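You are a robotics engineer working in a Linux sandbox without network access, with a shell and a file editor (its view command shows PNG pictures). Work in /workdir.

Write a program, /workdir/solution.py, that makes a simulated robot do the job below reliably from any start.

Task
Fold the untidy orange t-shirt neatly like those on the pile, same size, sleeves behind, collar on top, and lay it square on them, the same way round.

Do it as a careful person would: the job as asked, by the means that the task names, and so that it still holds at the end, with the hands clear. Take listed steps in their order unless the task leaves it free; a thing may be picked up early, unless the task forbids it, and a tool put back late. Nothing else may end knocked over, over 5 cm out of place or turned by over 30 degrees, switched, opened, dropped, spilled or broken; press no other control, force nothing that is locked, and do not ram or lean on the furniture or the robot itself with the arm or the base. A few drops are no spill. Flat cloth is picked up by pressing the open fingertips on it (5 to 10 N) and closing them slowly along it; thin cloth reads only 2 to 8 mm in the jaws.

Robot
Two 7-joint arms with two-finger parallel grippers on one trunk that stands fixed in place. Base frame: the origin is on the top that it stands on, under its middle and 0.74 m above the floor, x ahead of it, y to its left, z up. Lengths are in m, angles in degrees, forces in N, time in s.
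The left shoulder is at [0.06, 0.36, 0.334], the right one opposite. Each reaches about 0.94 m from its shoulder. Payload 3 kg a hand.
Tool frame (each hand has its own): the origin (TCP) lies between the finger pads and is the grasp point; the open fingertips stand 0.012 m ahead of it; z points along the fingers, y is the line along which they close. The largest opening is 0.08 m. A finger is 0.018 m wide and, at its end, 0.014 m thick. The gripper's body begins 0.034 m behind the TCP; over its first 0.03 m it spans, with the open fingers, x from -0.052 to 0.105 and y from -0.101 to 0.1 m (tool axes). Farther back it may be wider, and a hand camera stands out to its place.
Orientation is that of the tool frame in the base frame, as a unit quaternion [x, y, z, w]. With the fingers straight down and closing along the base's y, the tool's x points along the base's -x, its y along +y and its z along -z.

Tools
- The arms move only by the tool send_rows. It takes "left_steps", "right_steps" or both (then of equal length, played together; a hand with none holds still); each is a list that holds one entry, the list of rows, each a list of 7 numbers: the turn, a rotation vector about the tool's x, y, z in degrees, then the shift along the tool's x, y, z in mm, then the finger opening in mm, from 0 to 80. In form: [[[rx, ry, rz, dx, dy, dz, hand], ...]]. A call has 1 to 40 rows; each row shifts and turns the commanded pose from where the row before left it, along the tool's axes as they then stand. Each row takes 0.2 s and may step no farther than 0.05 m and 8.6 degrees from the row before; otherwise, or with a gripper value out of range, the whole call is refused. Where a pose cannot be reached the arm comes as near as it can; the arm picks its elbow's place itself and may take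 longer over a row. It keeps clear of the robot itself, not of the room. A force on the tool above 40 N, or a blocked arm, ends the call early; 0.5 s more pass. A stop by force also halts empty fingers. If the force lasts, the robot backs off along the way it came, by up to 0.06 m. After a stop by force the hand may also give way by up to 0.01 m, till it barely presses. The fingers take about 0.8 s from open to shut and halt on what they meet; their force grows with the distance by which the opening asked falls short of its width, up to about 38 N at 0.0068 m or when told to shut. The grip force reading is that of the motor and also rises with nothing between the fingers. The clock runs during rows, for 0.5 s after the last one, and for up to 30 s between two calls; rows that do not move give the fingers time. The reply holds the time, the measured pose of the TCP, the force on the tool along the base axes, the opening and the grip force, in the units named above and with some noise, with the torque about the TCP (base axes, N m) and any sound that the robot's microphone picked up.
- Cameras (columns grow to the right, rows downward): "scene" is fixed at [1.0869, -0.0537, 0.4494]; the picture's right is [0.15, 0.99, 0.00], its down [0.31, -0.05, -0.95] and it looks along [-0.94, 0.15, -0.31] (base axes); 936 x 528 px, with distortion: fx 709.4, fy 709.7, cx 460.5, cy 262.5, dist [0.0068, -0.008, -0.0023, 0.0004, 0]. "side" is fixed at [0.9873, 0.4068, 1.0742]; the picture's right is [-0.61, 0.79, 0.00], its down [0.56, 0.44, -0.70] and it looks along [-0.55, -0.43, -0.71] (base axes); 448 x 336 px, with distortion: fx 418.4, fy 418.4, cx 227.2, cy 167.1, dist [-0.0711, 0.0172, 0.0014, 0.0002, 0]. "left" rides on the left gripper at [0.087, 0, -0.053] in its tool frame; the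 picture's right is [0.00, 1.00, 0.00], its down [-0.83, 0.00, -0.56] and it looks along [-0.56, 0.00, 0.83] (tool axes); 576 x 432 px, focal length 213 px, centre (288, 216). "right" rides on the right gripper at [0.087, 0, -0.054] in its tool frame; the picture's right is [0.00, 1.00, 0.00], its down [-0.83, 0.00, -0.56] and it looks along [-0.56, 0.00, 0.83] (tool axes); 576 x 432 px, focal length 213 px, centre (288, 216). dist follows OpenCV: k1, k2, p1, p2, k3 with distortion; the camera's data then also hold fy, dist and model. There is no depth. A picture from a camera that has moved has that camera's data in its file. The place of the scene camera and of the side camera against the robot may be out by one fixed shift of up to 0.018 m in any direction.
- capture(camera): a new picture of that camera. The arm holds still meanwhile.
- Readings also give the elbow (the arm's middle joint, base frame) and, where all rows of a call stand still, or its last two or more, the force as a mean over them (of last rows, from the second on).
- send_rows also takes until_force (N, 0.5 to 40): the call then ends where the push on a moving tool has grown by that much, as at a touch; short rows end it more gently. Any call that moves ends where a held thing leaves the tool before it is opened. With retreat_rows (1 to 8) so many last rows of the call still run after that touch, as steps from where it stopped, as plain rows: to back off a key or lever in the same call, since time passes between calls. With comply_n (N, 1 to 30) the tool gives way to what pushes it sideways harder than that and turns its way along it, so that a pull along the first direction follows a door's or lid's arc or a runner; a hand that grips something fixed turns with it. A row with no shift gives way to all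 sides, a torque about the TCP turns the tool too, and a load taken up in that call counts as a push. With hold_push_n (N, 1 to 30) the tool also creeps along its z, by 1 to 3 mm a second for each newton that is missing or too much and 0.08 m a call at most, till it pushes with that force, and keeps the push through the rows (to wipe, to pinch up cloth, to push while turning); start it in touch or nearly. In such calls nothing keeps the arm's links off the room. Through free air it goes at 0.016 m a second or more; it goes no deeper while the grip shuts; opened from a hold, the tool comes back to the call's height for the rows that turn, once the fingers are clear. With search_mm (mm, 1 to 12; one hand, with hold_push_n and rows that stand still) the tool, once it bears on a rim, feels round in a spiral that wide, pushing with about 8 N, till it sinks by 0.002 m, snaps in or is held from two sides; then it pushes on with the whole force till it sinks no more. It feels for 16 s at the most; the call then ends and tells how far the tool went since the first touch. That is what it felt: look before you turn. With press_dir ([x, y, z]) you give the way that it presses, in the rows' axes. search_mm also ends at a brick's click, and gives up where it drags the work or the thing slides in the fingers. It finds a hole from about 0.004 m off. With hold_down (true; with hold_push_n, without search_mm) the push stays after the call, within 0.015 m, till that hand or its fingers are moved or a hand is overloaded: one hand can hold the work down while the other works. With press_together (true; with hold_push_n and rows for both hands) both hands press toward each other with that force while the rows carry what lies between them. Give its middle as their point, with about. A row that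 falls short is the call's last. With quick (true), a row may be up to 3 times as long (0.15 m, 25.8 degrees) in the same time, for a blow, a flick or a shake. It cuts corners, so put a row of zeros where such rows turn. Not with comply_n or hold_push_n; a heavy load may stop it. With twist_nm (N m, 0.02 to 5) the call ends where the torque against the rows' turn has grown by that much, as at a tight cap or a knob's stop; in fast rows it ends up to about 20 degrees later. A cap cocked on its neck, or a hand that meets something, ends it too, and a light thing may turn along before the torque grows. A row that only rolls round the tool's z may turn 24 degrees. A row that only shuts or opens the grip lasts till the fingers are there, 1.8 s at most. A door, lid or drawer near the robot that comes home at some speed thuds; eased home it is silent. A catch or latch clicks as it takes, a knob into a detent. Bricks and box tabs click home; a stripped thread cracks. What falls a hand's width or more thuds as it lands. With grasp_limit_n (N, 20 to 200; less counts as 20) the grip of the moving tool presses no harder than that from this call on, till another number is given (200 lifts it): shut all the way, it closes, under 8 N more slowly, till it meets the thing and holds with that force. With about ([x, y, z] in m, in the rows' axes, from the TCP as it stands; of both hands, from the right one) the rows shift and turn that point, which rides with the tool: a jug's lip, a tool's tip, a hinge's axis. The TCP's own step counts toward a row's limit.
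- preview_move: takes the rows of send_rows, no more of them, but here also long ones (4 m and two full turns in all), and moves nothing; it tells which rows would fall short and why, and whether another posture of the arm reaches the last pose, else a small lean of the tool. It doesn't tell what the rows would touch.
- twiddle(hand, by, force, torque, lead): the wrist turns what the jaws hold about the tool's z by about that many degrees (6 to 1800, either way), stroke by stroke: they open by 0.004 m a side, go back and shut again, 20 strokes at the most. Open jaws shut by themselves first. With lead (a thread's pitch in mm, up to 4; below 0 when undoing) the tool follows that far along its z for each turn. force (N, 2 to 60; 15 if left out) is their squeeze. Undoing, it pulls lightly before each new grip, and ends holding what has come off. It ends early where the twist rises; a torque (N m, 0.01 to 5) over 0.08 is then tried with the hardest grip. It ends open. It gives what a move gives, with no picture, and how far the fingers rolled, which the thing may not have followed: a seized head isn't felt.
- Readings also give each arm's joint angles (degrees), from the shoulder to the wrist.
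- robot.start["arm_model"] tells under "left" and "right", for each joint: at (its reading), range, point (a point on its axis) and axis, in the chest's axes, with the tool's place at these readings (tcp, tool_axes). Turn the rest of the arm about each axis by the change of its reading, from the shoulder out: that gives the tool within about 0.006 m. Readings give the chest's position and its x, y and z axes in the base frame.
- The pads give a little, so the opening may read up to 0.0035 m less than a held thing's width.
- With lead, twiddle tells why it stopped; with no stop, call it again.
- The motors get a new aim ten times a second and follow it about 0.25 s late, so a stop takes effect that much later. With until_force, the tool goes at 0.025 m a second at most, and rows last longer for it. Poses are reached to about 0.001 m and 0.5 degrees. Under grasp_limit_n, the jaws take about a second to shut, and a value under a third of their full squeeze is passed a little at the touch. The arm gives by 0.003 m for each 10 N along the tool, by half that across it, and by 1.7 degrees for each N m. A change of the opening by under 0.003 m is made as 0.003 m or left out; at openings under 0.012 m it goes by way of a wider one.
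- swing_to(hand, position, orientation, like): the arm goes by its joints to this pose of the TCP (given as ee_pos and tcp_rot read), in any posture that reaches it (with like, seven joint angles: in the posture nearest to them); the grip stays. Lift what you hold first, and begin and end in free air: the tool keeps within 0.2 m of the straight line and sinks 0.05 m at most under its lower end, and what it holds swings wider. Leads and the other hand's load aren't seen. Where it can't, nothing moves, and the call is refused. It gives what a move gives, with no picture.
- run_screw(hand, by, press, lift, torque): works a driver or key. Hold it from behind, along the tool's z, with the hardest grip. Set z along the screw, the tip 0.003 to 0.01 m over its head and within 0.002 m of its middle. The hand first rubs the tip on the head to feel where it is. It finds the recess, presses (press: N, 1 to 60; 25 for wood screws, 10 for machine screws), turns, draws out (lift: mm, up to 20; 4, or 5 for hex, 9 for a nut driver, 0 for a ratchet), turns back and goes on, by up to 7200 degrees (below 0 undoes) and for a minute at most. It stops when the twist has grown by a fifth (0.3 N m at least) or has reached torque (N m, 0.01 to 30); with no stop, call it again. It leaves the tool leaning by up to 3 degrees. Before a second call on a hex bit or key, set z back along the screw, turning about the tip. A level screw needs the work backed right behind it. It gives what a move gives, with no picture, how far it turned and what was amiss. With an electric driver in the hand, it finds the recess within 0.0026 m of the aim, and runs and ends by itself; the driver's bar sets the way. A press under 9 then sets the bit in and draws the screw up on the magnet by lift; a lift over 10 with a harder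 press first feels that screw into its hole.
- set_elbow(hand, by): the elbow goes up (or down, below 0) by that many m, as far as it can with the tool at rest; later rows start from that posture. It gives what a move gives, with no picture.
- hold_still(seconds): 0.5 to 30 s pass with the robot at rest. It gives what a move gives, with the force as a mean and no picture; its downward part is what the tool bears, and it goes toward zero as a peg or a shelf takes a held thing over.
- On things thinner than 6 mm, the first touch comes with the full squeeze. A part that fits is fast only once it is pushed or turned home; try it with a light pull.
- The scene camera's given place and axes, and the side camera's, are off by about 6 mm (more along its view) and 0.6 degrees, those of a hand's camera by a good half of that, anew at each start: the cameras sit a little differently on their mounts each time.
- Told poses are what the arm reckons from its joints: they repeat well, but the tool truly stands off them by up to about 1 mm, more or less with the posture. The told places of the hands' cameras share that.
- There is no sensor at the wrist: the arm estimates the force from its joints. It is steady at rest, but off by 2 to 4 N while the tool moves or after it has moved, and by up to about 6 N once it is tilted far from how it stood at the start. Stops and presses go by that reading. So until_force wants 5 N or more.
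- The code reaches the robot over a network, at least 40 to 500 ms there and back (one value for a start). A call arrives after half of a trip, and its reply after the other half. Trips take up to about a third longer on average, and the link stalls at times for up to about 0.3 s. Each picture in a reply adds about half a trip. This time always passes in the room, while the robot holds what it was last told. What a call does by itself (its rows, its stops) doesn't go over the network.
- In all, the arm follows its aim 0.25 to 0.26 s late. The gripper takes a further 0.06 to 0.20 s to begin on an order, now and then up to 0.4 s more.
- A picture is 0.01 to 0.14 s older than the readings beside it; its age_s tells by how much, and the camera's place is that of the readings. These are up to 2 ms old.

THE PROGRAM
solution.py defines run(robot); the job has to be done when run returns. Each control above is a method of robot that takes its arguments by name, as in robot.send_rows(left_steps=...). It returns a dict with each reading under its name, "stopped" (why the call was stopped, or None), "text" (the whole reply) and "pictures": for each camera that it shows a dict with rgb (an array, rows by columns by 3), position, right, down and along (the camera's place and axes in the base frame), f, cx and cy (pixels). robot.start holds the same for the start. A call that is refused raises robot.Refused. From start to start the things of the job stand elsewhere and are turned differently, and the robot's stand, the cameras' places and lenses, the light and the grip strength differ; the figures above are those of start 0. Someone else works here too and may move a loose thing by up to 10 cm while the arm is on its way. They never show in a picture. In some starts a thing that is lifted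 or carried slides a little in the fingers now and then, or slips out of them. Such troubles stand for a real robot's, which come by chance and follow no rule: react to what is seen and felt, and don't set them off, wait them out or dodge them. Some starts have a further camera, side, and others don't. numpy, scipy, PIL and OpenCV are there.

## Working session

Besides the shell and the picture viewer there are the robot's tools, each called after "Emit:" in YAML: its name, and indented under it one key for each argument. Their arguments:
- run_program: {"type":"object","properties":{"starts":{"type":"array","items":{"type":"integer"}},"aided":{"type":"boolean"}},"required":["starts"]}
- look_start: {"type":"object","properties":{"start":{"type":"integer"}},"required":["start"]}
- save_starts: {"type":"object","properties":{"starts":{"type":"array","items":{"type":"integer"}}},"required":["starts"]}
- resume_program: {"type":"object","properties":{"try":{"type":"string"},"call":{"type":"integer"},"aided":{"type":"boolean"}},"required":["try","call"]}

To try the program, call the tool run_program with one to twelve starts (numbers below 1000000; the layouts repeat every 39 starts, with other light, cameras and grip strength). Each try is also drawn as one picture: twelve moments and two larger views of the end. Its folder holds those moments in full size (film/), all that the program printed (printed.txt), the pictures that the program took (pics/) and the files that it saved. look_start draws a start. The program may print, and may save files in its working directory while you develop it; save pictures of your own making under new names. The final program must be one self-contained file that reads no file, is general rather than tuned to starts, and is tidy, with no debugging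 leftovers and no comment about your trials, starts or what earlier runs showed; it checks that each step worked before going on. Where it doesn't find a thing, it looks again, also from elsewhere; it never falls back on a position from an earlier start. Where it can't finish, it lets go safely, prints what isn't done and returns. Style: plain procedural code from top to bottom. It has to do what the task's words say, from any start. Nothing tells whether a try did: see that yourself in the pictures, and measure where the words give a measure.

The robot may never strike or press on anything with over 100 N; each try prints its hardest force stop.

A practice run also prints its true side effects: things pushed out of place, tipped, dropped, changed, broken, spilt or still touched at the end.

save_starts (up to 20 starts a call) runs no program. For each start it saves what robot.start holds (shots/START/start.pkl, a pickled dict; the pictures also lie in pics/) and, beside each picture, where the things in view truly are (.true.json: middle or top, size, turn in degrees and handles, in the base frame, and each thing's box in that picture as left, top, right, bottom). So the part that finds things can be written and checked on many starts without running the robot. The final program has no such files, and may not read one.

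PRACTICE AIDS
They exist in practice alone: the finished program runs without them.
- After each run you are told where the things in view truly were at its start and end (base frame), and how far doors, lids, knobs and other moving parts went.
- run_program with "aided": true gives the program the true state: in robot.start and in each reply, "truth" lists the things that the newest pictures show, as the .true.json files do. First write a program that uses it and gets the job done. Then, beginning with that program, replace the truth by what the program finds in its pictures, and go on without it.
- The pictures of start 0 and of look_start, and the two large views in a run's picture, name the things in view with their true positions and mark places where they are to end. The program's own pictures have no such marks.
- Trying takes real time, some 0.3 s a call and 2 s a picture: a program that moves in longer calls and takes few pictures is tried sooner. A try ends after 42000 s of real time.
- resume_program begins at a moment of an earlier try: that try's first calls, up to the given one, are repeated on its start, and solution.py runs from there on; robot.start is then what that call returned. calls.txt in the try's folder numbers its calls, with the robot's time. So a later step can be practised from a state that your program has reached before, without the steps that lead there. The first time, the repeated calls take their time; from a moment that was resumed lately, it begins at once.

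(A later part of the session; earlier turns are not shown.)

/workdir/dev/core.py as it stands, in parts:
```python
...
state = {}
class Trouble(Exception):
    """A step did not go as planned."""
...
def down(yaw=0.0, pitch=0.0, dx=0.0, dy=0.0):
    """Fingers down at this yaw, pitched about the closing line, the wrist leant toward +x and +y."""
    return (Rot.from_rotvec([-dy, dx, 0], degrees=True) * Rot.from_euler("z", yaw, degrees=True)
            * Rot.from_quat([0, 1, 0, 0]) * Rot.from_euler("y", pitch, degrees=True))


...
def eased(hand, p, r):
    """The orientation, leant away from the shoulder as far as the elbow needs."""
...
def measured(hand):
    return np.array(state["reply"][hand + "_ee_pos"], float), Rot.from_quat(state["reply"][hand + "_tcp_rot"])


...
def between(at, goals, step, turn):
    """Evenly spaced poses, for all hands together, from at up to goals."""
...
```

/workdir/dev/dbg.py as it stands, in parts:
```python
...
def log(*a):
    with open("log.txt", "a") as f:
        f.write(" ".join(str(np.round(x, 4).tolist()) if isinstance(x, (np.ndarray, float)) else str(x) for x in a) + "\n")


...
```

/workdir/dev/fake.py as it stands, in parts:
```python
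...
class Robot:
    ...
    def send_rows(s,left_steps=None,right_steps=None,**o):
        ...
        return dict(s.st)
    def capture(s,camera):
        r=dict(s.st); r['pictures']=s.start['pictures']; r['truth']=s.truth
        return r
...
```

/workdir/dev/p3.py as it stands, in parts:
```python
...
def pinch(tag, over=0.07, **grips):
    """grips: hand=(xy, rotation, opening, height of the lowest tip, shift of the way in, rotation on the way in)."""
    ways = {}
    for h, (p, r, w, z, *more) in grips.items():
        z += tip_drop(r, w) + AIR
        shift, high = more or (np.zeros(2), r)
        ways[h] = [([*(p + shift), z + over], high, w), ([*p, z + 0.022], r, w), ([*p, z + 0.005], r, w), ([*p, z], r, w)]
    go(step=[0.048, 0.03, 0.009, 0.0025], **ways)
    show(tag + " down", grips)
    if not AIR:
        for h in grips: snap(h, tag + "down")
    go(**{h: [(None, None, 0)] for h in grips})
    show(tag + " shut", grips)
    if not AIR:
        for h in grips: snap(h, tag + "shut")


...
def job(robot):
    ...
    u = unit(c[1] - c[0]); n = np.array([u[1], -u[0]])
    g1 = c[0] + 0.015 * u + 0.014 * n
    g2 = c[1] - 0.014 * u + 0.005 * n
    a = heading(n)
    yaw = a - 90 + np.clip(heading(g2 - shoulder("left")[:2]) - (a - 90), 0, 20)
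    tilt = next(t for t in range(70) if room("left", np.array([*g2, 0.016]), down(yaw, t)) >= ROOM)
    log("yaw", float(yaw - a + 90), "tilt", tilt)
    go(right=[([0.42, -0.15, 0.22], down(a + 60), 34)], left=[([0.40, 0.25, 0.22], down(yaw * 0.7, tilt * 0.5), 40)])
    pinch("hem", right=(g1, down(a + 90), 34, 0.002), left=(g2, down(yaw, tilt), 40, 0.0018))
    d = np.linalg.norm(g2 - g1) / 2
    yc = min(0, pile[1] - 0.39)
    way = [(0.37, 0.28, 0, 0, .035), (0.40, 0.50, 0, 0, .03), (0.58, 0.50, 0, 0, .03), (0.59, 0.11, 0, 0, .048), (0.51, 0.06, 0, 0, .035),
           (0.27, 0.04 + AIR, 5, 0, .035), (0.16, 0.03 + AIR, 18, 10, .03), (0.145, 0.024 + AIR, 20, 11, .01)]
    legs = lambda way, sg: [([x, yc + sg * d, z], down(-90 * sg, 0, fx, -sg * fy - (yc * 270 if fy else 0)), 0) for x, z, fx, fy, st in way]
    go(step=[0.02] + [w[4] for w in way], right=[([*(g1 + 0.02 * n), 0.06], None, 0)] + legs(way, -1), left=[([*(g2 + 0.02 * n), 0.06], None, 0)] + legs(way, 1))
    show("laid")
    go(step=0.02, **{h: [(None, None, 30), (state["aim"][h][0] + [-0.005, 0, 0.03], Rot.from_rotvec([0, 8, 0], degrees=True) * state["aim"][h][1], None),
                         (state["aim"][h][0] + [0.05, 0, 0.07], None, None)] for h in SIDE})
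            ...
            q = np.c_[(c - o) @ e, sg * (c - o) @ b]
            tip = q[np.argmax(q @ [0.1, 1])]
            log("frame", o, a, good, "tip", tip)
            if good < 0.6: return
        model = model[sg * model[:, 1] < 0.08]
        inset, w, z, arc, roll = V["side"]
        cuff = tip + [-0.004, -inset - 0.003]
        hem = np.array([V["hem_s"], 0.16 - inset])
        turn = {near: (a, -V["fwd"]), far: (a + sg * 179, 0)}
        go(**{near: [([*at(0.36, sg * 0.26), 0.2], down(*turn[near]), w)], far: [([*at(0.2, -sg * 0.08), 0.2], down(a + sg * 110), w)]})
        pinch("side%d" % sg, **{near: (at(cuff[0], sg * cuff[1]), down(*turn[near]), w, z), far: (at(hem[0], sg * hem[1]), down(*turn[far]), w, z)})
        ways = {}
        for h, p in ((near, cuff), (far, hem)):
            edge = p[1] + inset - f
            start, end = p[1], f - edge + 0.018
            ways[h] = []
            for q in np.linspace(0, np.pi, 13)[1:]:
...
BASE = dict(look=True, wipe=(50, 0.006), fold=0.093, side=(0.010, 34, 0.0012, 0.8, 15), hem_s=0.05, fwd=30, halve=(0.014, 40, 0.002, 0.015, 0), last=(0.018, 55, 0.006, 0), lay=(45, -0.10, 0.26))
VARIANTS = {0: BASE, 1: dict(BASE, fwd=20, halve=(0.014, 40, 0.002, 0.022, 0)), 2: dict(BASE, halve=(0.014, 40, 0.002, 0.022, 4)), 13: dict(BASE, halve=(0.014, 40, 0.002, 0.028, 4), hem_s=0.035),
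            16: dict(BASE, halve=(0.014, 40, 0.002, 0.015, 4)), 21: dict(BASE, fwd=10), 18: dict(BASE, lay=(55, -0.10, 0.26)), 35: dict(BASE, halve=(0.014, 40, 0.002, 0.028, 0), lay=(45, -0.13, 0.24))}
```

Emit:
run_program:
  starts: [0,1,2,13,16,18,21,35]
  aided: true

```text
start 0: the program ran to its end; ended at 135 s after 49 calls; force stops 0; side effects: none; picture: runs/008_start0/film.png
truly, at the start (base frame, m): orange t-shirt middle [0.304, -0.005, 0.006], its own corners (two of the hem, then the upper outer ends) [[0.279, -0.062, 0.013], [0.243, 0.258, 0.013], [0.282, -0.024, 0.017], [0.384, -0.023, 0.021]], the middle of its top edge [0.242, -0.182, 0.002], 60% lying open; folded orange t-shirt middle [0.323, 0.432, 0.052], turned 90.0 degrees; folded orange t-shirt middle [0.31, 0.433, 0.031], turned 91.0 degrees; folded orange t-shirt middle [0.319, 0.43, 0.01], turned 89.0 degrees
truly, at the end (base frame, m): orange t-shirt middle [0.304, -0.005, 0.006], its own corners (two of the hem, then the upper outer ends) [[0.279, -0.062, 0.013], [0.243, 0.258, 0.013], [0.282, -0.024, 0.017], [0.384, -0.023, 0.021]], the middle of its top edge [0.242, -0.182, 0.002], 60% lying open; folded orange t-shirt middle [0.323, 0.432, 0.052], turned 90.0 degrees; folded orange t-shirt middle [0.31, 0.433, 0.031], turned 91.0 degrees; folded orange t-shirt middle [0.319, 0.43, 0.01], turned 89.0 degrees

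start 1: the program ran to its end; ended at 55 s after 20 calls; force stops 0; side effects: none; picture: runs/008_start1/film.png
truly, at the start (base frame, m): orange t-shirt middle [0.314, -0.012, 0.006], its own corners (two of the hem, then the upper outer ends) [[0.293, -0.071, 0.013], [0.231, 0.245, 0.013], [0.293, -0.032, 0.017], [0.395, -0.023, 0.021]], the middle of its top edge [0.266, -0.193, 0.002], 60% lying open; folded orange t-shirt middle [0.323, 0.432, 0.052], turned 90.0 degrees; folded orange t-shirt middle [0.31, 0.433, 0.031], turned 91.0 degrees; folded orange t-shirt middle [0.319, 0.43, 0.01], turned 89.0 degrees
truly, at the end (base frame, m): orange t-shirt middle [0.314, -0.012, 0.006], its own corners (two of the hem, then the upper outer ends) [[0.293, -0.071, 0.013], [0.231, 0.245, 0.013], [0.293, -0.032, 0.017], [0.395, -0.023, 0.021]], the middle of its top edge [0.266, -0.193, 0.002], 60% lying open; folding chart middle [-0.11, 0.1, 0.098], turned 90.0 degrees

start 2: the program ran to its end; ended at 48 s after 16 calls; force stops 0; side effects: none; picture: runs/008_start2/film.png
truly, at the start (base frame, m): orange t-shirt middle [0.229, -0.015, 0.006], its own corners (two of the hem, then the upper outer ends) [[0.19, -0.063, 0.013], [0.24, 0.255, 0.013], [0.203, -0.027, 0.017], [0.302, -0.053, 0.021]], the middle of its top edge [0.122, -0.169, 0.002], 60% lying open; folded orange t-shirt middle [0.323, 0.432, 0.052], turned 90.0 degrees; folded orange t-shirt middle [0.31, 0.433, 0.031], turned 91.0 degrees; folded orange t-shirt middle [0.319, 0.43, 0.01], turned 89.0 degrees
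truly, at the end (base frame, m): orange t-shirt middle [0.229, -0.015, 0.006], its own corners (two of the hem, then the upper outer ends) [[0.19, -0.063, 0.013], [0.24, 0.255, 0.013], [0.203, -0.027, 0.017], [0.302, -0.053, 0.021]], the middle of its top edge [0.122, -0.169, 0.002], 60% lying open; folding chart middle [-0.11, 0.1, 0.098], turned 90.0 degrees

start 13: the program ran to its end; ended at 46 s after 16 calls; force stops 0; side effects: none; picture: runs/008_start13/film.png
truly, at the start (base frame, m): orange t-shirt middle [0.221, -0.02, 0.006], its own corners (two of the hem, then the upper outer ends) [[0.176, -0.062, 0.013], [0.268, 0.246, 0.013], [0.194, -0.028, 0.017], [0.288, -0.067, 0.021]], the middle of its top edge [0.095, -0.158, 0.002], 60% lying open; folded orange t-shirt middle [0.323, 0.432, 0.052], turned 90.0 degrees; folded orange t-shirt middle [0.31, 0.433, 0.031], turned 91.0 degrees; folded orange t-shirt middle [0.319, 0.43, 0.01], turned 89.0 degrees
truly, at the end (base frame, m): orange t-shirt middle [0.221, -0.02, 0.006], its own corners (two of the hem, then the upper outer ends) [[0.176, -0.062, 0.013], [0.268, 0.246, 0.013], [0.194, -0.028, 0.017], [0.288, -0.067, 0.021]], the middle of its top edge [0.095, -0.158, 0.002], 60% lying open; folding chart middle [-0.11, 0.1, 0.098], turned 90.0 degrees

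start 16: the program ran to its end; ended at 69 s after 24 calls; force stops 0; side effects: none; picture: runs/008_start16/film.png
truly, at the start (base frame, m): orange t-shirt middle [0.239, 0.05, 0.006], its own corners (two of the hem, then the upper outer ends) [[0.203, -0.001, 0.013], [0.232, 0.32, 0.013], [0.214, 0.036, 0.017], [0.315, 0.017, 0.021]], the middle of its top edge [0.144, -0.111, 0.002], 60% lying open; folded orange t-shirt middle [0.273, 0.482, 0.052], turned 90.0 degrees; folded orange t-shirt middle [0.26, 0.483, 0.031], turned 91.0 degrees; folded orange t-shirt middle [0.269, 0.48, 0.01], turned 89.0 degrees
truly, at the end (base frame, m): orange t-shirt middle [0.239, 0.05, 0.006], its own corners (two of the hem, then the upper outer ends) [[0.203, -0.001, 0.013], [0.232, 0.32, 0.013], [0.214, 0.036, 0.017], [0.315, 0.017, 0.021]], the middle of its top edge [0.144, -0.111, 0.002], 60% lying open; folded orange t-shirt middle [0.273, 0.482, 0.052], turned 90.0 degrees; folded orange t-shirt middle [0.269, 0.48, 0.01], turned 89.0 degrees; folded orange t-shirt middle [0.26, 0.483, 0.031], turned 91.0 degrees; folding chart middle [-0.16, 0.15, 0.098], turned 90.0 degrees

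start 18: the program ran to its end; ended at 47 s after 16 calls; force stops 0; side effects: none; picture: runs/008_start18/film.png
truly, at the start (base frame, m): orange t-shirt middle [0.305, -0.117, 0.006], its own corners (two of the hem, then the upper outer ends) [[0.292, -0.178, 0.013], [0.187, 0.126, 0.013], [0.287, -0.14, 0.017], [0.387, -0.117, 0.021]], the middle of its top edge [0.283, -0.303, 0.002], 60% lying open; folded orange t-shirt middle [0.323, 0.332, 0.052], turned 90.0 degrees; folded orange t-shirt middle [0.31, 0.333, 0.031], turned 91.0 degrees
truly, at the end (base frame, m): orange t-shirt middle [0.305, -0.117, 0.006], its own corners (two of the hem, then the upper outer ends) [[0.292, -0.178, 0.013], [0.187, 0.126, 0.013], [0.287, -0.14, 0.017], [0.387, -0.117, 0.021]], the middle of its top edge [0.283, -0.303, 0.002], 60% lying open; folding chart middle [-0.11, 0.0, 0.098], turned 90.0 degrees; folded orange t-shirt middle [0.323, 0.332, 0.052], turned 90.0 degrees

start 21: the program ran to its end; ended at 59 s after 20 calls; force stops 0; side effects: none; picture: runs/008_start21/film.png
truly, at the start (base frame, m): orange t-shirt middle [0.225, 0.024, 0.006], its own corners (two of the hem, then the upper outer ends) [[0.222, -0.038, 0.013], [0.073, 0.247, 0.013], [0.211, -0.001, 0.017], [0.306, 0.037, 0.021]], the middle of its top edge [0.231, -0.163, 0.002], 60% lying open; folded orange t-shirt middle [0.273, 0.482, 0.052], turned 90.0 degrees; folded orange t-shirt middle [0.26, 0.483, 0.031], turned 91.0 degrees; folded orange t-shirt middle [0.269, 0.48, 0.01], turned 89.0 degrees
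truly, at the end (base frame, m): orange t-shirt middle [0.225, 0.024, 0.006], its own corners (two of the hem, then the upper outer ends) [[0.222, -0.038, 0.013], [0.073, 0.247, 0.013], [0.211, -0.001, 0.017], [0.306, 0.037, 0.021]], the middle of its top edge [0.231, -0.163, 0.002], 60% lying open; folding chart middle [-0.16, 0.15, 0.098], turned 90.0 degrees

start 35: the program ran to its end; ended at 7 s after 5 calls; force stops 0; side effects: none; picture: runs/008_start35/film.png
truly, at the start (base frame, m): orange t-shirt middle [0.22, -0.003, 0.006], its own corners (two of the hem, then the upper outer ends) [[0.205, -0.063, 0.013], [0.115, 0.246, 0.013], [0.201, -0.024, 0.017], [0.302, -0.006, 0.021]], the middle of its top edge [0.189, -0.187, 0.002], 61% lying open; folded orange t-shirt middle [0.323, 0.432, 0.052], turned 90.0 degrees; folded orange t-shirt middle [0.31, 0.433, 0.031], turned 91.0 degrees; folded orange t-shirt middle [0.319, 0.43, 0.01], turned 89.0 degrees
truly, at the end (base frame, m): orange t-shirt middle [0.22, -0.003, 0.006], its own corners (two of the hem, then the upper outer ends) [[0.205, -0.063, 0.013], [0.115, 0.246, 0.013], [0.201, -0.024, 0.017], [0.302, -0.006, 0.021]], the middle of its top edge [0.189, -0.187, 0.002], 61% lying open; folding chart middle [-0.11, 0.1, 0.098], turned 90.0 degrees; folded orange t-shirt middle [0.31, 0.433, 0.031], turned 91.0 degrees; folded orange t-shirt middle [0.323, 0.432, 0.052], turned 90.0 degrees; folded orange t-shirt middle [0.319, 0.43, 0.01], turned 89.0 degrees
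```

```bash
cd /workdir; cut -c1-200 runs/008_start0/log.txt | sed 's/ F \[[^]]*\]//'; for k in 1 2 13 16 18 21 35; do echo == $k; grep -A3 -E "^yaw|hem down|# laid t=2|FAILED" runs/008_start$k/log.txt | grep -v -E "^--|truth|hem shut" | sed 's/ F \[[^]]*\]//' | cut -c1-260; tail -8 runs/008_start$k/log.txt | grep -A1 "in job" | cut -c1-150; done
```

```text
0 {'look': True, 'wipe': (50, 0.006), 'fold': 0.093, 'side': (0.01, 34, 0.0012, 0.8, 15), 'hem_s': 0.05, 'fwd': 30, 'halve': (0.014, 40, 0.002, 0.015, 0), 'last': (0.018, 55, 0.006, 0), 'lay': (45, -0
    truth {'centre': [0.304, -0.005, 0.006], 'top_z': 0.021, 'own_corners': [[0.279, -0.062, 0.013], [0.243, 0.258, 0.013], [0.282, -0.024, 0.017], [0.384, -0.023, 0.021]], 'lies_open': 0.6, 'neck': [
yaw 20.0 tilt 23
# hem down t=7.6 real=19 
    r [0.2912, -0.0455, 0.0423] e [-0.0, 0.0, 0.3] w 0.0342 0.0 [36, 16, 13, 155, -23, 10, -26]
    l [0.2495, 0.2439, 0.0444] e [-0.0, -0.7, 0.0] w 0.04 0.0 [16, 4, 17, 171, -28, 28, -4]
# hem shut t=8.9 real=22 
    r [0.2911, -0.0455, 0.0421] e [-0.1, 0.0, 0.1] w 0.0 28.9 [36, 16, 13, 155, -23, 9, -26]
    l [0.2494, 0.2439, 0.0444] e [-0.1, -0.7, 0.0] w 0.0 29.5 [16, 4, 17, 171, -28, 28, -4]
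# laid t=20.2 real=46 
    l [0.145, 0.1458, 0.0521] e [0.0, -0.8, 0.1] w 0.0 29.4 [41, 2, 24, 171, 27, 28, -51]
    r [0.1447, -0.1473, 0.0523] e [-0.3, -0.7, 0.3] w 0.0 28.9 [32, 2, 33, 172, 27, 28, -51]
# off t=22.6 real=52 
    l [0.1953, 0.1461, 0.1222] e [0.3, -0.5, 0.2] w 0.0299 0.0 [34, -10, 17, 164, 21, 53, -57]
    r [0.195, -0.147, 0.1226] e [0.0, -0.4, 0.6] w 0.0299 0.0 [25, -10, 27, 164, 23, 54, -59]
# laid t=26.7 real=60 
    l [0.4704, 0.4185, 0.3298] e [0.4, -1.5, -0.2] w 0.0798 0.1 [-3, -1, -3, 118, -4, 97, -6]
    r [0.4692, 0.0002, 0.3302] e [-0.8, 0.2, 0.2] w 0.08 0.1 [12, 19, 25, 95, 13, 95, 37]
# wiped t=33.0 real=75 
    l [0.3922, 0.2492, 0.1101] e [0.2, -0.8, 0.1] w 0.0499 0.0 [33, 0, -8, 156, -36, 40, -34]
    r [0.3919, -0.2503, 0.1104] e [-0.1, -0.3, 0.4] w 0.0499 0.2 [17, 0, 8, 156, -36, 40, -34]
# wiped t=36.3 real=83 
    l [0.4703, 0.419, 0.3303] e [0.3, -1.0, 0.3] w 0.0798 0.1 [15, -1, -21, 118, -4, 97, -5]
    r [0.4703, -0.0001, 0.3308] e [0.3, -0.1, 0.8] w 0.08 0.0 [22, 18, 14, 95, 15, 96, 34]
# side-1 down t=47.0 real=108 
    r [0.4392, -0.2298, 0.0445] e [1.2, 0.2, 0.4] w 0.0339 0.1 [117, -48, -114, 154, -132, 46, 113]
    l [0.1671, -0.1495, 0.0422] e [0.1, 0.5, 1.0] w 0.0336 0.0 [72, 27, 6, 132, -7, 21, -96]
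# side-1 shut t=48.2 real=112 
    r [0.4392, -0.2297, 0.0445] e [1.2, 0.3, 0.4] w 0.0 29.9 [117, -48, -114, 154, -132, 46, 113]
    l [0.167, -0.1498, 0.0421] e [0.0, 0.2, 0.9] w 0.0 29.8 [72, 27, 6, 132, -7, 21, -96]
# over t=51.4 real=119 
    l [0.1671, -0.0441, 0.0608] e [0.1, -0.1, 0.8] w 0.0 29.6 [70, 17, 5, 142, -9, 36, -95]
    r [0.4389, 0.0365, 0.0605] e [0.9, 0.5, 0.5] w 0.0 29.3 [148, -81, -107, 135, -131, 69, 119]
# folded-1 t=60.8 real=140 
    l [0.4708, 0.4189, 0.3307] e [0.8, -1.1, 0.7] w 0.08 0.0 [16, -1, -22, 118, -4, 97, -6]
    r [0.471, 0.0001, 0.3307] e [1.0, 0.1, 0.7] w 0.08 0.0 [154, -64, -88, 93, -32, 103, 72]
# side1 down t=73.2 real=172 
    l [0.4399, 0.2296, 0.0456] e [1.9, -0.4, 1.5] w 0.0342 0.1 [114, -52, -113, 155, -132, 49, 109]
    r [0.1689, 0.1507, 0.0417] e [1.9, 0.7, 0.5] w 0.0339 0.0 [108, 31, -26, 130, 32, 25, -123]
# side1 shut t=74.4 real=175 
    l [0.4399, 0.2296, 0.0457] e [1.9, -0.4, 1.6] w 0.0 28.1 [114, -52, -113, 155, -132, 49, 109]
    r [0.1688, 0.1506, 0.0416] e [1.8, 0.6, 0.4] w 0.0 29.4 [108, 31, -26, 130, 32, 25, -123]
# over t=77.5 real=182 
    l [0.4387, -0.0371, 0.0614] e [0.7, -1.1, 1.4] w 0.0 27.7 [148, -80, -106, 135, -130, 68, 119]
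    r [0.1689, 0.0439, 0.0592] e [1.9, -0.1, -0.8] w 0.0 29.1 [115, 22, -36, 142, 17, 37, -114]
# folded1 t=86.2 real=201 
    l [0.4711, 0.4208, 0.3316] e [1.1, 0.8, 1.6] w 0.08 0.1 [97, -68, -75, 113, -42, 121, 41]
    r [0.4713, 0.0009, 0.3299] e [1.3, 0.9, -0.1] w 0.08 0.1 [71, 23, -44, 93, 30, 102, 22]
# halve down t=92.4 real=215 
    l [0.1323, 0.0781, 0.0429] e [1.3, 0.1, 0.9] w 0.04 0.1 [120, 12, -28, 167, 61, 6, -59]
    r [0.1324, -0.0779, 0.0417] e [1.4, 0.1, -0.3] w 0.04 0.0 [88, 9, -3, 170, 35, 1, -40]
# halve shut t=93.7 real=219 
    l [0.1324, 0.0781, 0.0428] e [1.4, 0.1, 0.8] w 0.0 29.5 [120, 12, -28, 167, 61, 6, -59]
    r [0.1324, -0.0778, 0.0417] e [1.4, 0.2, -0.3] w 0.0 29.8 [88, 9, -3, 170, 35, 1, -40]
# up t=97.4 real=227 
    l [0.3005, 0.0775, 0.197] e [0.2, -0.5, 1.3] w 0.0 29.8 [104, -28, -60, 156, -26, 47, -23]
    r [0.3021, -0.078, 0.1953] e [1.8, 0.0, -0.4] w 0.0 29.5 [80, -17, -34, 157, -6, 43, -38]
# over t=100.0 real=232 
    l [0.5043, 0.0768, 0.0711] e [0.3, -1.2, 1.1] w 0.0 29.5 [157, -38, -128, 131, -80, 34, 2]
    r [0.5057, -0.0774, 0.07] e [1.7, 0.6, -0.0] w 0.0 29.5 [66, 27, -28, 138, 20, 7, -67]
# packet t=106.5 real=247 
    l [0.4713, 0.4192, 0.3306] e [1.3, -0.8, 0.6] w 0.08 0.0 [87, -29, -84, 117, -22, 103, 15]
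    r [0.522, -0.0004, 0.2504] e [2.0, -0.4, 0.4] w 0.08 0.0 [70, 40, -51, 86, 40, 102, 13]
# last down t=112.8 real=261 
    l [0.3462, -0.0005, 0.0478] e [1.2, -0.5, 1.8] w 0.0551 0.1 [159, -50, -116, 137, -75, 46, 10]
# last shut t=114.3 real=264 
    l [0.346, -0.0006, 0.0478] e [1.0, -0.6, 1.8] w 0.0 29.7 [159, -50, -116, 137, -75, 45, 10]
# carry t=117.1 real=270 
    l [0.4204, 0.0799, 0.322] e [0.4, -0.1, 2.0] w 0.0 29.5 [117, -48, -68, 133, -46, 76, -17]
# above t=122.5 real=281 
    l [0.2241, 0.4319, 0.3108] e [1.1, -0.1, 0.8] w 0.0 29.4 [60, -77, -61, 151, -28, 127, -45]
    r [0.4224, 0.0802, 0.1409] e [2.4, 0.2, 0.9] w 0.08 0.0 [160, -45, -115, 141, 7, -9, -70]
# touch t=124.5 real=287 
    l [0.2243, 0.4319, 0.261] e [1.3, -0.1, 1.0] w 0.0 30.0 [48, -57, -59, 157, -30, 111, -63]
# half t=126.8 real=291 
    l [0.3445, 0.4318, 0.1809] e [1.5, -0.2, 0.9] w 0.0 29.4 [81, -41, -90, 141, -34, 95, -66]
# end t=128.6 real=295 
    l [0.424, 0.4312, 0.1] e [1.0, -0.8, 0.0] w 0.0 29.3 [110, -51, -116, 122, -38, 96, -64]
# done t=134.9 real=309 
    l [0.4341, 0.4323, 0.2711] e [1.1, 0.3, 1.1] w 0.0795 0.0 [92, 16, -103, 130, 7, 87, -19]
    r [0.4218, 0.0802, 0.1406] e [1.8, 0.2, 0.6] w 0.08 0.2 [160, -46, -115, 141, 7, -9, -70]
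== 1
yaw 20.0 tilt 22
# hem down t=9.3 real=23 
    r [0.3043, -0.0529, 0.0416] e [0.4, 0.7, -0.4] w 0.0341 0.0 [34, 16, 12, 155, -21, 10, -34]
    l [0.2379, 0.2322, 0.044] e [-0.7, -0.0, -0.3] w 0.04 0.0 [19, 4, 17, 172, -21, 28, -2]
# laid t=21.6 real=50 
    l [0.1448, 0.1464, 0.0523] e [-0.2, -0.2, 0.3] w 0.0 28.4 [42, 2, 23, 171, 28, 28, -51]
    r [0.1448, -0.1458, 0.0522] e [-0.2, 0.8, 0.2] w 0.0 28.0 [32, 2, 33, 171, 26, 28, -50]
# off t=24.8 real=56 
# laid t=28.2 real=64 
    l [0.469, 0.4209, 0.3305] e [-1.0, 0.9, 0.5] w 0.0794 0.0 [-2, -1, -4, 118, -4, 97, -6]
    r [0.4697, 0.0008, 0.33] e [-0.3, 0.8, 0.0] w 0.0794 0.1 [12, 19, 25, 95, 12, 95, 37]
# wiped t=35.3 real=79 
# FAILED t=55.3 real=127 
    l [0.2067, 0.0064, 0.1383] e [0.0, 0.0, 0.0] w 0.0796 0.0 [65, -1, 4, 152, -4, 41, -91]
    r [0.4502, -0.0162, 0.1465] e [0.0, 0.0, 0.0] w 0.0801 0.1 [38, 11, -2, 143, -46, 5, 83]
    text: ['left hand out of reach, approached as far as the arm can: row 3 (row 3: the arm would meet the other arm; short by 0.021 m and 6.0 degrees)']
  File "solution.py", line 297, in job
    go(**{near: [([*at(0.36, sg * 0.15), 0.2], down(*turn[near]), 80)], far: [([*at(0.22, -sg * 0.12), 0.2], down(a + sg * 110), 80)]})
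== 2
yaw 20.0 tilt 26
# hem down t=8.2 real=19 
    r [0.2058, -0.0503, 0.0425] e [-0.4, 0.1, 0.5] w 0.0343 0.0 [45, 13, 12, 163, -29, 5, 5]
    l [0.243, 0.2405, 0.0444] e [0.2, 0.1, -0.1] w 0.04 0.1 [18, 4, 19, 170, -37, 32, -6]
# laid t=20.9 real=47 
    l [0.1441, 0.1461, 0.0524] e [-0.9, -0.4, 0.4] w 0.0 19.0 [42, 2, 23, 171, 28, 28, -52]
    r [0.1439, -0.1466, 0.0527] e [-1.1, -0.1, 0.7] w 0.0 18.2 [33, 2, 32, 171, 27, 28, -51]
# off t=23.5 real=53 
# laid t=27.6 real=62 
    l [0.4697, 0.4189, 0.3302] e [-0.3, -1.1, 0.2] w 0.0795 0.1 [-2, -1, -4, 118, -4, 97, -6]
    r [0.4697, -0.0006, 0.331] e [-0.3, -0.6, 1.0] w 0.08 0.1 [13, 18, 24, 95, 13, 95, 36]
# wiped t=34.9 real=77 
# FAILED t=48.2 real=108 
    l [0.1668, -0.1495, 0.0763] e [0.0, 0.0, 0.0] w 0.0335 0.1 [72, 22, 6, 133, -6, 26, -97]
    r [0.4385, -0.2298, 0.0661] e [0.0, 0.0, 0.0] w 0.0345 0.1 [117, -38, -112, 155, -128, 39, 116]
    text: ['left hand out of reach, approached as far as the arm can: row 11 (row 11: the arm would meet the other arm; short by 0.013 m and 0.0 degrees)']
== 13
yaw 20.0 tilt 20
# hem down t=7.6 real=19 
    r [0.1936, -0.0512, 0.0416] e [-0.1, 0.4, -0.4] w 0.034 0.1 [45, 12, 12, 163, -34, 5, 18]
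    l [0.2691, 0.2305, 0.0439] e [0.3, -0.7, -0.3] w 0.0399 0.2 [15, 5, 17, 169, -44, 25, -11]
# laid t=20.0 real=48 
    l [0.1451, 0.146, 0.0512] e [0.1, -0.3, -0.8] w 0.0 23.7 [38, 2, 27, 171, 27, 28, -51]
    r [0.1444, -0.1461, 0.0509] e [-0.6, 0.2, -1.1] w 0.0 22.7 [32, 2, 33, 171, 26, 28, -50]
# off t=22.4 real=53 
# laid t=26.5 real=62 
    l [0.47, 0.4184, 0.3294] e [0.0, -1.6, -0.6] w 0.0799 0.1 [-3, -1, -4, 118, -3, 96, -6]
    r [0.4704, 0.0001, 0.3292] e [0.4, 0.1, -0.8] w 0.0799 0.1 [13, 19, 25, 95, 13, 95, 37]
# wiped t=33.4 real=77 
# FAILED t=46.1 real=107 
    l [0.1524, -0.1498, 0.0749] e [0.0, 0.0, 0.0] w 0.0343 0.0 [70, 22, 9, 133, -8, 25, -93]
    r [0.4389, -0.2297, 0.0658] e [0.0, 0.0, 0.0] w 0.0337 0.2 [117, -38, -112, 155, -128, 39, 116]
    text: ['left hand out of reach, approached as far as the arm can: row 11 (row 11: the arm would meet the other arm; short by 0.013 m and 0.0 degrees)']
== 16
yaw 20.0 tilt 39
# hem down t=7.2 real=17 
    r [0.2185, 0.0126, 0.0423] e [0.2, -0.1, 0.3] w 0.0336 0.2 [48, 17, 14, 153, -21, 11, -2]
    l [0.2355, 0.3054, 0.0449] e [-0.2, -0.2, 0.1] w 0.04 0.1 [4, 8, 26, 170, -43, 45, -2]
# laid t=26.1 real=59 
    l [0.4694, 0.4185, 0.3301] e [-0.6, -1.5, 0.1] w 0.08 0.0 [-12, -1, 5, 118, -3, 97, -6]
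    r [0.4695, -0.0002, 0.3297] e [-0.5, -0.2, -0.3] w 0.08 0.1 [19, 18, 18, 95, 14, 96, 35]
# wiped t=32.9 real=74 
# FAILED t=69.3 real=161 
    l [0.4424, 0.232, 0.1231] e [0.0, 0.0, 0.0] w 0.0341 0.1 [-82, -26, 99, 167, -35, -25, 61]
    r [0.1991, 0.1019, 0.1291] e [0.0, 0.0, 0.0] w 0.034 0.0 [117, 14, -42, 140, 18, 31, -105]
    text: ['right hand out of reach, approached as far as the arm can: row 8 (row 8: the arm would meet the other arm; short by 0.027 m and 6.0 degrees)']
== 18
yaw 9.9735 tilt 3
# hem down t=9.6 real=23 
    r [0.3, -0.1584, 0.0421] e [-0.3, 0.9, 0.1] w 0.0345 0.0 [29, 10, 4, 168, -28, 2, -49]
    l [0.1963, 0.1139, 0.0416] e [0.0, -0.5, -0.7] w 0.04 0.1 [43, 8, 11, 172, -22, 5, 15]
# laid t=21.9 real=52 
    l [0.1451, 0.0877, 0.0516] e [0.1, -0.7, -0.4] w 0.0 29.7 [36, 6, 36, 167, 60, 19, -77]
    r [0.1452, -0.2035, 0.0516] e [0.2, 0.9, -0.4] w 0.0 25.7 [20, 3, 38, 172, 2, 39, -33]
# off t=24.3 real=57 
# laid t=28.4 real=65 
    l [0.4697, 0.4193, 0.3292] e [-0.3, -0.7, -0.8] w 0.0796 0.0 [-10, -1, 4, 118, -4, 97, -6]
    r [0.4697, 0.0005, 0.3303] e [-0.3, 0.5, 0.3] w 0.0796 0.1 [6, 20, 33, 95, 10, 95, 38]
# wiped t=35.2 real=80 
# FAILED t=47.0 real=108 
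    l [0.2395, -0.0955, 0.1536] e [0.0, 0.0, 0.0] w 0.0339 0.0 [46, 8, 22, 139, -6, 33, -73]
    r [0.4559, -0.3012, 0.1532] e [0.0, 0.0, 0.0] w 0.0345 0.2 [70, -5, -73, 153, -125, 3, 120]
    text: ['left hand out of reach, approached as far as the arm can: row 5 (row 5: the arm would meet the other arm; short by 0.012 m and 3.0 degrees)']
== 21
yaw 0.0 tilt 44
# hem down t=8.8 real=22 
    r [0.2272, -0.0186, 0.0425] e [-0.3, -0.4, 0.5] w 0.0339 0.1 [58, 15, 4, 158, -8, 8, -48]
    l [0.0845, 0.2377, 0.052] e [0.6, 0.8, 7.3] w 0.04 0.1 [25, 8, 43, 172, -1, 47, 8]
# laid t=22.1 real=51 
    l [0.1454, 0.1473, 0.0583] e [0.4, 0.9, 6.3] w 0.0 18.4 [34, 0, 31, 171, 26, 31, -50]
    r [0.1442, -0.1465, 0.0524] e [-0.8, -0.1, 0.4] w 0.0 18.9 [52, 2, 14, 171, 28, 29, -52]
# off t=24.7 real=57 
# laid t=28.1 real=64 
    l [0.4709, 0.4185, 0.3383] e [0.9, -1.5, 8.3] w 0.08 0.0 [-9, -1, 3, 117, -4, 98, -5]
    r [0.4705, 0.0009, 0.3309] e [0.5, 0.9, 0.9] w 0.08 0.0 [32, 18, 2, 94, 18, 97, 32]
# wiped t=34.6 real=78 
# FAILED t=58.6 real=136 
    l [0.1897, -0.0096, 0.1341] e [0.0, 0.0, 0.0] w 0.08 0.1 [144, 6, -72, 148, 3, 44, -100]
    r [0.4465, 0.0072, 0.1372] e [0.0, 0.0, 0.0] w 0.0798 0.0 [3, 17, 36, 140, -30, 14, 66]
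    text: ['left hand out of reach, approached as far as the arm can: row 2 (row 2: the arm would meet the other arm; short by 0.022 m and 7.0 degrees)']
  File "solution.py", line 297, in job
    go(**{near: [([*at(0.36, sg * 0.15), 0.2], down(*turn[near]), 80)], far: [([*at(0.22, -sg * 0.12), 0.2], down(a + sg * 110), 80)]})
== 35
yaw 10.578 tilt 40
# FAILED t=7.4 real=17 
    l [0.1228, 0.2337, 0.0539] e [0.0, 0.0, 0.0] w 0.04 0.1 [33, 4, 29, 172, -3, 45, 3]
    r [0.2141, -0.0436, 0.0473] e [0.0, 0.0, 0.0] w 0.0339 0.1 [43, 12, 15, 162, -26, 7, -24]
    text: ["left hand out of reach, approached as far as the arm can: row 11 (row 11: the arm would meet the robot's body; short by 0.003 m and 0.0 degrees)"]
```

```bash
cd /workdir; head -12 runs/008_start21/log.txt | cut -c1-300; head -12 runs/008_start21/calls.txt | cut -c1-400; ls runs/008_start21
```

```text
21 {'look': True, 'wipe': (50, 0.006), 'fold': 0.093, 'side': (0.01, 34, 0.0012, 0.8, 15), 'hem_s': 0.05, 'fwd': 10, 'halve': (0.014, 40, 0.002, 0.015, 0), 'last': (0.018, 55, 0.006, 0), 'lay': (45, -0.1, 0.26)}
    truth {'centre': [0.225, 0.024, 0.006], 'top_z': 0.021, 'own_corners': [[0.222, -0.038, 0.013], [0.073, 0.247, 0.013], [0.211, -0.001, 0.017], [0.306, 0.037, 0.021]], 'lies_open': 0.6, 'neck': [0.231, -0.163, 0.002]}
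yaw 0.0 tilt 44
# hem down t=8.8 real=22 
    r [0.2272, -0.0186, 0.0425] e [-0.3, -0.4, 0.5] F [-0.5, 0.9, 0.0] w 0.0339 0.1 [58, 15, 4, 158, -8, 8, -48]
    l [0.0845, 0.2377, 0.052] e [0.6, 0.8, 7.3] F [0.0, 0.0, 0.4] w 0.04 0.1 [25, 8, 43, 172, -1, 47, 8]
# hem shut t=10.1 real=25 
    r [0.2272, -0.0186, 0.0425] e [-0.3, -0.4, 0.5] F [-0.6, 0.9, -0.1] w 0.0 19.2 [58, 15, 4, 158, -8, 8, -48]
    l [0.0845, 0.2377, 0.052] e [0.6, 0.8, 7.3] F [0.0, 0.1, 0.4] w 0.0 18.7 [25, 8, 43, 172, -1, 47, 8]
# laid t=22.1 real=51 
    l [0.1454, 0.1473, 0.0583] e [0.4, 0.9, 6.3] F [0.9, 0.4, -1.1] w 0.0 18.4 [34, 0, 31, 171, 26, 31, -50]
    r [0.1442, -0.1465, 0.0524] e [-0.8, -0.1, 0.4] F [-1.0, 0.3, -0.4] w 0.0 18.9 [52, 2, 14, 171, 28, 29, -52]
1 1.6 s send_rows
2 1.9 s capture
3 2.2 s capture
4 5.4 s send_rows
5 8.8 s send_rows
6 10.1 s send_rows
7 18.9 s send_rows
8 22.1 s send_rows
9 24.7 s send_rows
10 28.1 s send_rows
11 28.4 s capture
12 34.6 s send_rows
calls.txt
film
film.png
log.txt
pics
printed.txt
s01_first_left.json
s01_first_left.png
s02_first_right.json
s02_first_right.png
s03_laid_right.json
s03_laid_right.png
s04_wiped_right.json
s04_wiped_right.png
solution.py
```

```bash
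cd /workdir; python3 - <<'E'
s=open('dev/core.py').read()
i=s.index('def go(')
s=s[:i]+'''def calls(step, ways):
    """The rows that take the hands through waypoints (place, orientation, opening); None keeps a value."""
    at = {h: state["aim"][h] for h in ways}
    poses = [at]
    for k in range(len(next(iter(ways.values())))):
        goals = {}
        for h, way in ways.items():
            p, r, w = [old if new is None else new for old, new in zip(at[h], way[k])]
            goals[h] = np.array(p, float), r, w
        for row in between(at, goals, step[k] if isinstance(step, list) else step, 8.0):
            poses += between(poses[-1], {h: (p, eased(h, p, r), w) for h, (p, r, w) in row.items()}, 0.0495, 8.5)
        at = goals
    for first in range(0, len(poses) - 1, 40):
        part = poses[first:first + 41]
        yield part[-1], {h + "_steps": [[[*map(float, (a[h][1].inv() * b[h][1]).as_rotvec(degrees=True)),
                                          *map(float, 1000 * a[h][1].inv().apply(b[h][0] - a[h][0])), float(b[h][2])]
                                         for a, b in zip(part, part[1:])]] for h in ways}


def settle(*hands):
    """Takes the measured pose as the one that the next rows start from."""
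    for h in hands:
        state["aim"][h] = (*measured(h), state["aim"][h][2])


def go(step=0.048, options=None, **ways):
    for end, steps in calls(step, ways):
        reply = state["reply"] = state["robot"].send_rows(**steps, **(options or {}))
        state["aim"].update(end)
        if reply["stopped"] or "out of reach" in reply["text"]:
            settle(*ways)
            raise Trouble(reply["stopped"] or "a pose is out of reach")


def reachable(**ways):
    text = state["robot"].preview_move(**next(calls(0.048, ways))[1])["text"]
    state["why"] = text
    return "fall short" not in text
'''
open('dev/core.py','w').write(s)
s=open('dev/p3.py').read()
s=s.replace('turn = {near: (a, -V["fwd"])','turn = {near: (a, V["fwd"])')
s=s.replace('''    go(step=[0.048, 0.03, 0.009, 0.0025], **ways)
''','''    go(step=[0.048, 0.03], **{h: v[:2] for h, v in ways.items()})
    settle(*ways)
    go(step=[0.009, 0.0025], **{h: v[2:] for h, v in ways.items()})
''')
s=s.replace('''    pinch("hem", right=(g1, down(a + 90), 34, 0.002), left=(g2, down(yaw, tilt), 40, 0.0018))
''','''    for more, turn, back in ((0, 0, 0), (6, 0, 0), (12, 0, 0), (6, 15, 0), (12, 15, 0), (18, 15, 0), (18, 25, 0), (18, 15, 8), (24, 25, 8)):
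        R1, R2 = down(a + 90, -back), down(yaw + turn, tilt + more)
        ok = reachable(right=[([*g1, 0.085], R1, 34), ([*g1, 0.014], R1, 34)], left=[([*g2, 0.085], R2, 40), ([*g2, 0.014], R2, 40)])
        log(more, turn, back, state["why"][:200])
        if ok: break
    pinch("hem", right=(g1, R1, 34, 0.002), left=(g2, R2, 40, 0.0018))
''')
s=s.replace('''35: dict(BASE,''','''27: dict(BASE, fwd=35, halve=(0.014, 40, 0.002, 0.028, 0)), 35: dict(BASE,''')
open('dev/p3.py','w').write(s)
s=open('dev/fake.py').read()
s=s.replace("    def capture","    def preview_move(s,**k): return dict(text='every row is in reach')\n    def capture")
open('dev/fake.py','w').write(s)
E
cat dev/core.py dev/dbg.py dev/p3.py > solution.py; python3 dev/fake.py 0 | head -1
```

```text
ok 118.30000000000005
```

Emit:
run_program:
  starts: [0,1,2,27,16,18,21,35]
  aided: true

```text
start 0: the program ran to its end; ended at 129 s after 55 calls; force stops 0; side effects: none; picture: runs/009_start0/film.png
truly, at the start (base frame, m): orange t-shirt middle [0.304, -0.005, 0.006], its own corners (two of the hem, then the upper outer ends) [[0.279, -0.062, 0.013], [0.243, 0.258, 0.013], [0.282, -0.024, 0.017], [0.384, -0.023, 0.021]], the middle of its top edge [0.242, -0.182, 0.002], 60% lying open; folded orange t-shirt middle [0.323, 0.432, 0.052], turned 90.0 degrees; folded orange t-shirt middle [0.31, 0.433, 0.031], turned 91.0 degrees; folded orange t-shirt middle [0.319, 0.43, 0.01], turned 89.0 degrees
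truly, at the end (base frame, m): orange t-shirt middle [0.304, -0.005, 0.006], its own corners (two of the hem, then the upper outer ends) [[0.279, -0.062, 0.013], [0.243, 0.258, 0.013], [0.282, -0.024, 0.017], [0.384, -0.023, 0.021]], the middle of its top edge [0.242, -0.182, 0.002], 60% lying open; folded orange t-shirt middle [0.323, 0.432, 0.052], turned 90.0 degrees; folded orange t-shirt middle [0.31, 0.433, 0.031], turned 91.0 degrees; folded orange t-shirt middle [0.319, 0.43, 0.01], turned 89.0 degrees

start 1: the program ran to its end; ended at 133 s after 55 calls; force stops 0; side effects: none; picture: runs/009_start1/film.png
truly, at the start (base frame, m): orange t-shirt middle [0.314, -0.012, 0.006], its own corners (two of the hem, then the upper outer ends) [[0.293, -0.071, 0.013], [0.231, 0.245, 0.013], [0.293, -0.032, 0.017], [0.395, -0.023, 0.021]], the middle of its top edge [0.266, -0.193, 0.002], 60% lying open; folded orange t-shirt middle [0.323, 0.432, 0.052], turned 90.0 degrees; folded orange t-shirt middle [0.31, 0.433, 0.031], turned 91.0 degrees; folded orange t-shirt middle [0.319, 0.43, 0.01], turned 89.0 degrees
truly, at the end (base frame, m): orange t-shirt middle [0.314, -0.012, 0.006], its own corners (two of the hem, then the upper outer ends) [[0.293, -0.071, 0.013], [0.231, 0.245, 0.013], [0.293, -0.032, 0.017], [0.395, -0.023, 0.021]], the middle of its top edge [0.266, -0.193, 0.002], 60% lying open; folded orange t-shirt middle [0.323, 0.432, 0.052], turned 90.0 degrees; folded orange t-shirt middle [0.31, 0.433, 0.031], turned 91.0 degrees; folded orange t-shirt middle [0.319, 0.43, 0.01], turned 89.0 degrees

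start 2: the program ran to its end; ended at 140 s after 55 calls; force stops 0; side effects: none; picture: runs/009_start2/film.png
truly, at the start (base frame, m): orange t-shirt middle [0.229, -0.015, 0.006], its own corners (two of the hem, then the upper outer ends) [[0.19, -0.063, 0.013], [0.24, 0.255, 0.013], [0.203, -0.027, 0.017], [0.302, -0.053, 0.021]], the middle of its top edge [0.122, -0.169, 0.002], 60% lying open; folded orange t-shirt middle [0.323, 0.432, 0.052], turned 90.0 degrees; folded orange t-shirt middle [0.31, 0.433, 0.031], turned 91.0 degrees; folded orange t-shirt middle [0.319, 0.43, 0.01], turned 89.0 degrees
truly, at the end (base frame, m): orange t-shirt middle [0.229, -0.015, 0.006], its own corners (two of the hem, then the upper outer ends) [[0.19, -0.063, 0.013], [0.24, 0.255, 0.013], [0.203, -0.027, 0.017], [0.302, -0.053, 0.021]], the middle of its top edge [0.122, -0.169, 0.002], 60% lying open; folded orange t-shirt middle [0.323, 0.432, 0.052], turned 90.0 degrees; folded orange t-shirt middle [0.31, 0.433, 0.031], turned 91.0 degrees; folded orange t-shirt middle [0.319, 0.43, 0.01], turned 89.0 degrees

start 27: the program ran to its end; ended at 149 s after 55 calls; force stops 0; side effects: none; picture: runs/009_start27/film.png
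truly, at the start (base frame, m): orange t-shirt middle [0.266, 0.005, 0.006], its own corners (two of the hem, then the upper outer ends) [[0.252, -0.055, 0.013], [0.157, 0.252, 0.013], [0.248, -0.017, 0.017], [0.349, 0.003, 0.021]], the middle of its top edge [0.238, -0.18, 0.002], 60% lying open; folded orange t-shirt middle [0.323, 0.432, 0.052], turned 90.0 degrees; folded orange t-shirt middle [0.31, 0.433, 0.031], turned 91.0 degrees; folded orange t-shirt middle [0.319, 0.43, 0.01], turned 89.0 degrees
truly, at the end (base frame, m): orange t-shirt middle [0.266, 0.005, 0.006], its own corners (two of the hem, then the upper outer ends) [[0.252, -0.055, 0.013], [0.157, 0.252, 0.013], [0.248, -0.017, 0.017], [0.349, 0.003, 0.021]], the middle of its top edge [0.238, -0.18, 0.002], 60% lying open; folded orange t-shirt middle [0.323, 0.432, 0.052], turned 90.0 degrees; folded orange t-shirt middle [0.31, 0.433, 0.031], turned 91.0 degrees; folded orange t-shirt middle [0.319, 0.43, 0.01], turned 89.0 degrees

start 16: the program ran to its end; ended at 128 s after 55 calls; force stops 0; side effects: none; picture: runs/009_start16/film.png
truly, at the start (base frame, m): orange t-shirt middle [0.239, 0.05, 0.006], its own corners (two of the hem, then the upper outer ends) [[0.203, -0.001, 0.013], [0.232, 0.32, 0.013], [0.214, 0.036, 0.017], [0.315, 0.017, 0.021]], the middle of its top edge [0.144, -0.111, 0.002], 60% lying open; folded orange t-shirt middle [0.273, 0.482, 0.052], turned 90.0 degrees; folded orange t-shirt middle [0.26, 0.483, 0.031], turned 91.0 degrees; folded orange t-shirt middle [0.269, 0.48, 0.01], turned 89.0 degrees
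truly, at the end (base frame, m): orange t-shirt middle [0.239, 0.05, 0.006], its own corners (two of the hem, then the upper outer ends) [[0.203, -0.001, 0.013], [0.232, 0.32, 0.013], [0.214, 0.036, 0.017], [0.315, 0.017, 0.021]], the middle of its top edge [0.144, -0.111, 0.002], 60% lying open; folded orange t-shirt middle [0.273, 0.482, 0.052], turned 90.0 degrees; folded orange t-shirt middle [0.26, 0.483, 0.031], turned 91.0 degrees; folded orange t-shirt middle [0.269, 0.48, 0.01], turned 89.0 degrees

start 18: the program ran to its end; ended at 46 s after 18 calls; force stops 0; side effects: none; picture: runs/009_start18/film.png
truly, at the start (base frame, m): orange t-shirt middle [0.305, -0.117, 0.006], its own corners (two of the hem, then the upper outer ends) [[0.292, -0.178, 0.013], [0.187, 0.126, 0.013], [0.287, -0.14, 0.017], [0.387, -0.117, 0.021]], the middle of its top edge [0.283, -0.303, 0.002], 60% lying open; folded orange t-shirt middle [0.323, 0.332, 0.052], turned 90.0 degrees; folded orange t-shirt middle [0.31, 0.333, 0.031], turned 91.0 degrees
truly, at the end (base frame, m): orange t-shirt middle [0.305, -0.117, 0.006], its own corners (two of the hem, then the upper outer ends) [[0.292, -0.178, 0.013], [0.187, 0.126, 0.013], [0.287, -0.14, 0.017], [0.387, -0.117, 0.021]], the middle of its top edge [0.283, -0.303, 0.002], 60% lying open; folding chart middle [-0.11, 0.0, 0.098], turned 90.0 degrees

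start 21: the program ran to its end; ended at 142 s after 57 calls; force stops 0; side effects: none; picture: runs/009_start21/film.png
truly, at the start (base frame, m): orange t-shirt middle [0.225, 0.024, 0.006], its own corners (two of the hem, then the upper outer ends) [[0.222, -0.038, 0.013], [0.073, 0.247, 0.013], [0.211, -0.001, 0.017], [0.306, 0.037, 0.021]], the middle of its top edge [0.231, -0.163, 0.002], 60% lying open; folded orange t-shirt middle [0.273, 0.482, 0.052], turned 90.0 degrees; folded orange t-shirt middle [0.26, 0.483, 0.031], turned 91.0 degrees; folded orange t-shirt middle [0.269, 0.48, 0.01], turned 89.0 degrees
truly, at the end (base frame, m): orange t-shirt middle [0.225, 0.024, 0.006], its own corners (two of the hem, then the upper outer ends) [[0.222, -0.038, 0.013], [0.073, 0.247, 0.013], [0.211, -0.001, 0.017], [0.306, 0.037, 0.021]], the middle of its top edge [0.231, -0.163, 0.002], 60% lying open; folded orange t-shirt middle [0.273, 0.482, 0.052], turned 90.0 degrees; folded orange t-shirt middle [0.26, 0.483, 0.031], turned 91.0 degrees; folded orange t-shirt middle [0.269, 0.48, 0.01], turned 89.0 degrees

start 35: the program ran to its end; ended at 129 s after 56 calls; force stops 0; side effects: none; picture: runs/009_start35/film.png
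truly, at the start (base frame, m): orange t-shirt middle [0.22, -0.003, 0.006], its own corners (two of the hem, then the upper outer ends) [[0.205, -0.063, 0.013], [0.115, 0.246, 0.013], [0.201, -0.024, 0.017], [0.302, -0.006, 0.021]], the middle of its top edge [0.189, -0.187, 0.002], 61% lying open; folded orange t-shirt middle [0.323, 0.432, 0.052], turned 90.0 degrees; folded orange t-shirt middle [0.31, 0.433, 0.031], turned 91.0 degrees; folded orange t-shirt middle [0.319, 0.43, 0.01], turned 89.0 degrees
truly, at the end (base frame, m): orange t-shirt middle [0.22, -0.003, 0.006], its own corners (two of the hem, then the upper outer ends) [[0.205, -0.063, 0.013], [0.115, 0.246, 0.013], [0.201, -0.024, 0.017], [0.302, -0.006, 0.021]], the middle of its top edge [0.189, -0.187, 0.002], 61% lying open; folded orange t-shirt middle [0.323, 0.432, 0.052], turned 90.0 degrees; folded orange t-shirt middle [0.31, 0.433, 0.031], turned 91.0 degrees; folded orange t-shirt middle [0.319, 0.43, 0.01], turned 89.0 degrees
```

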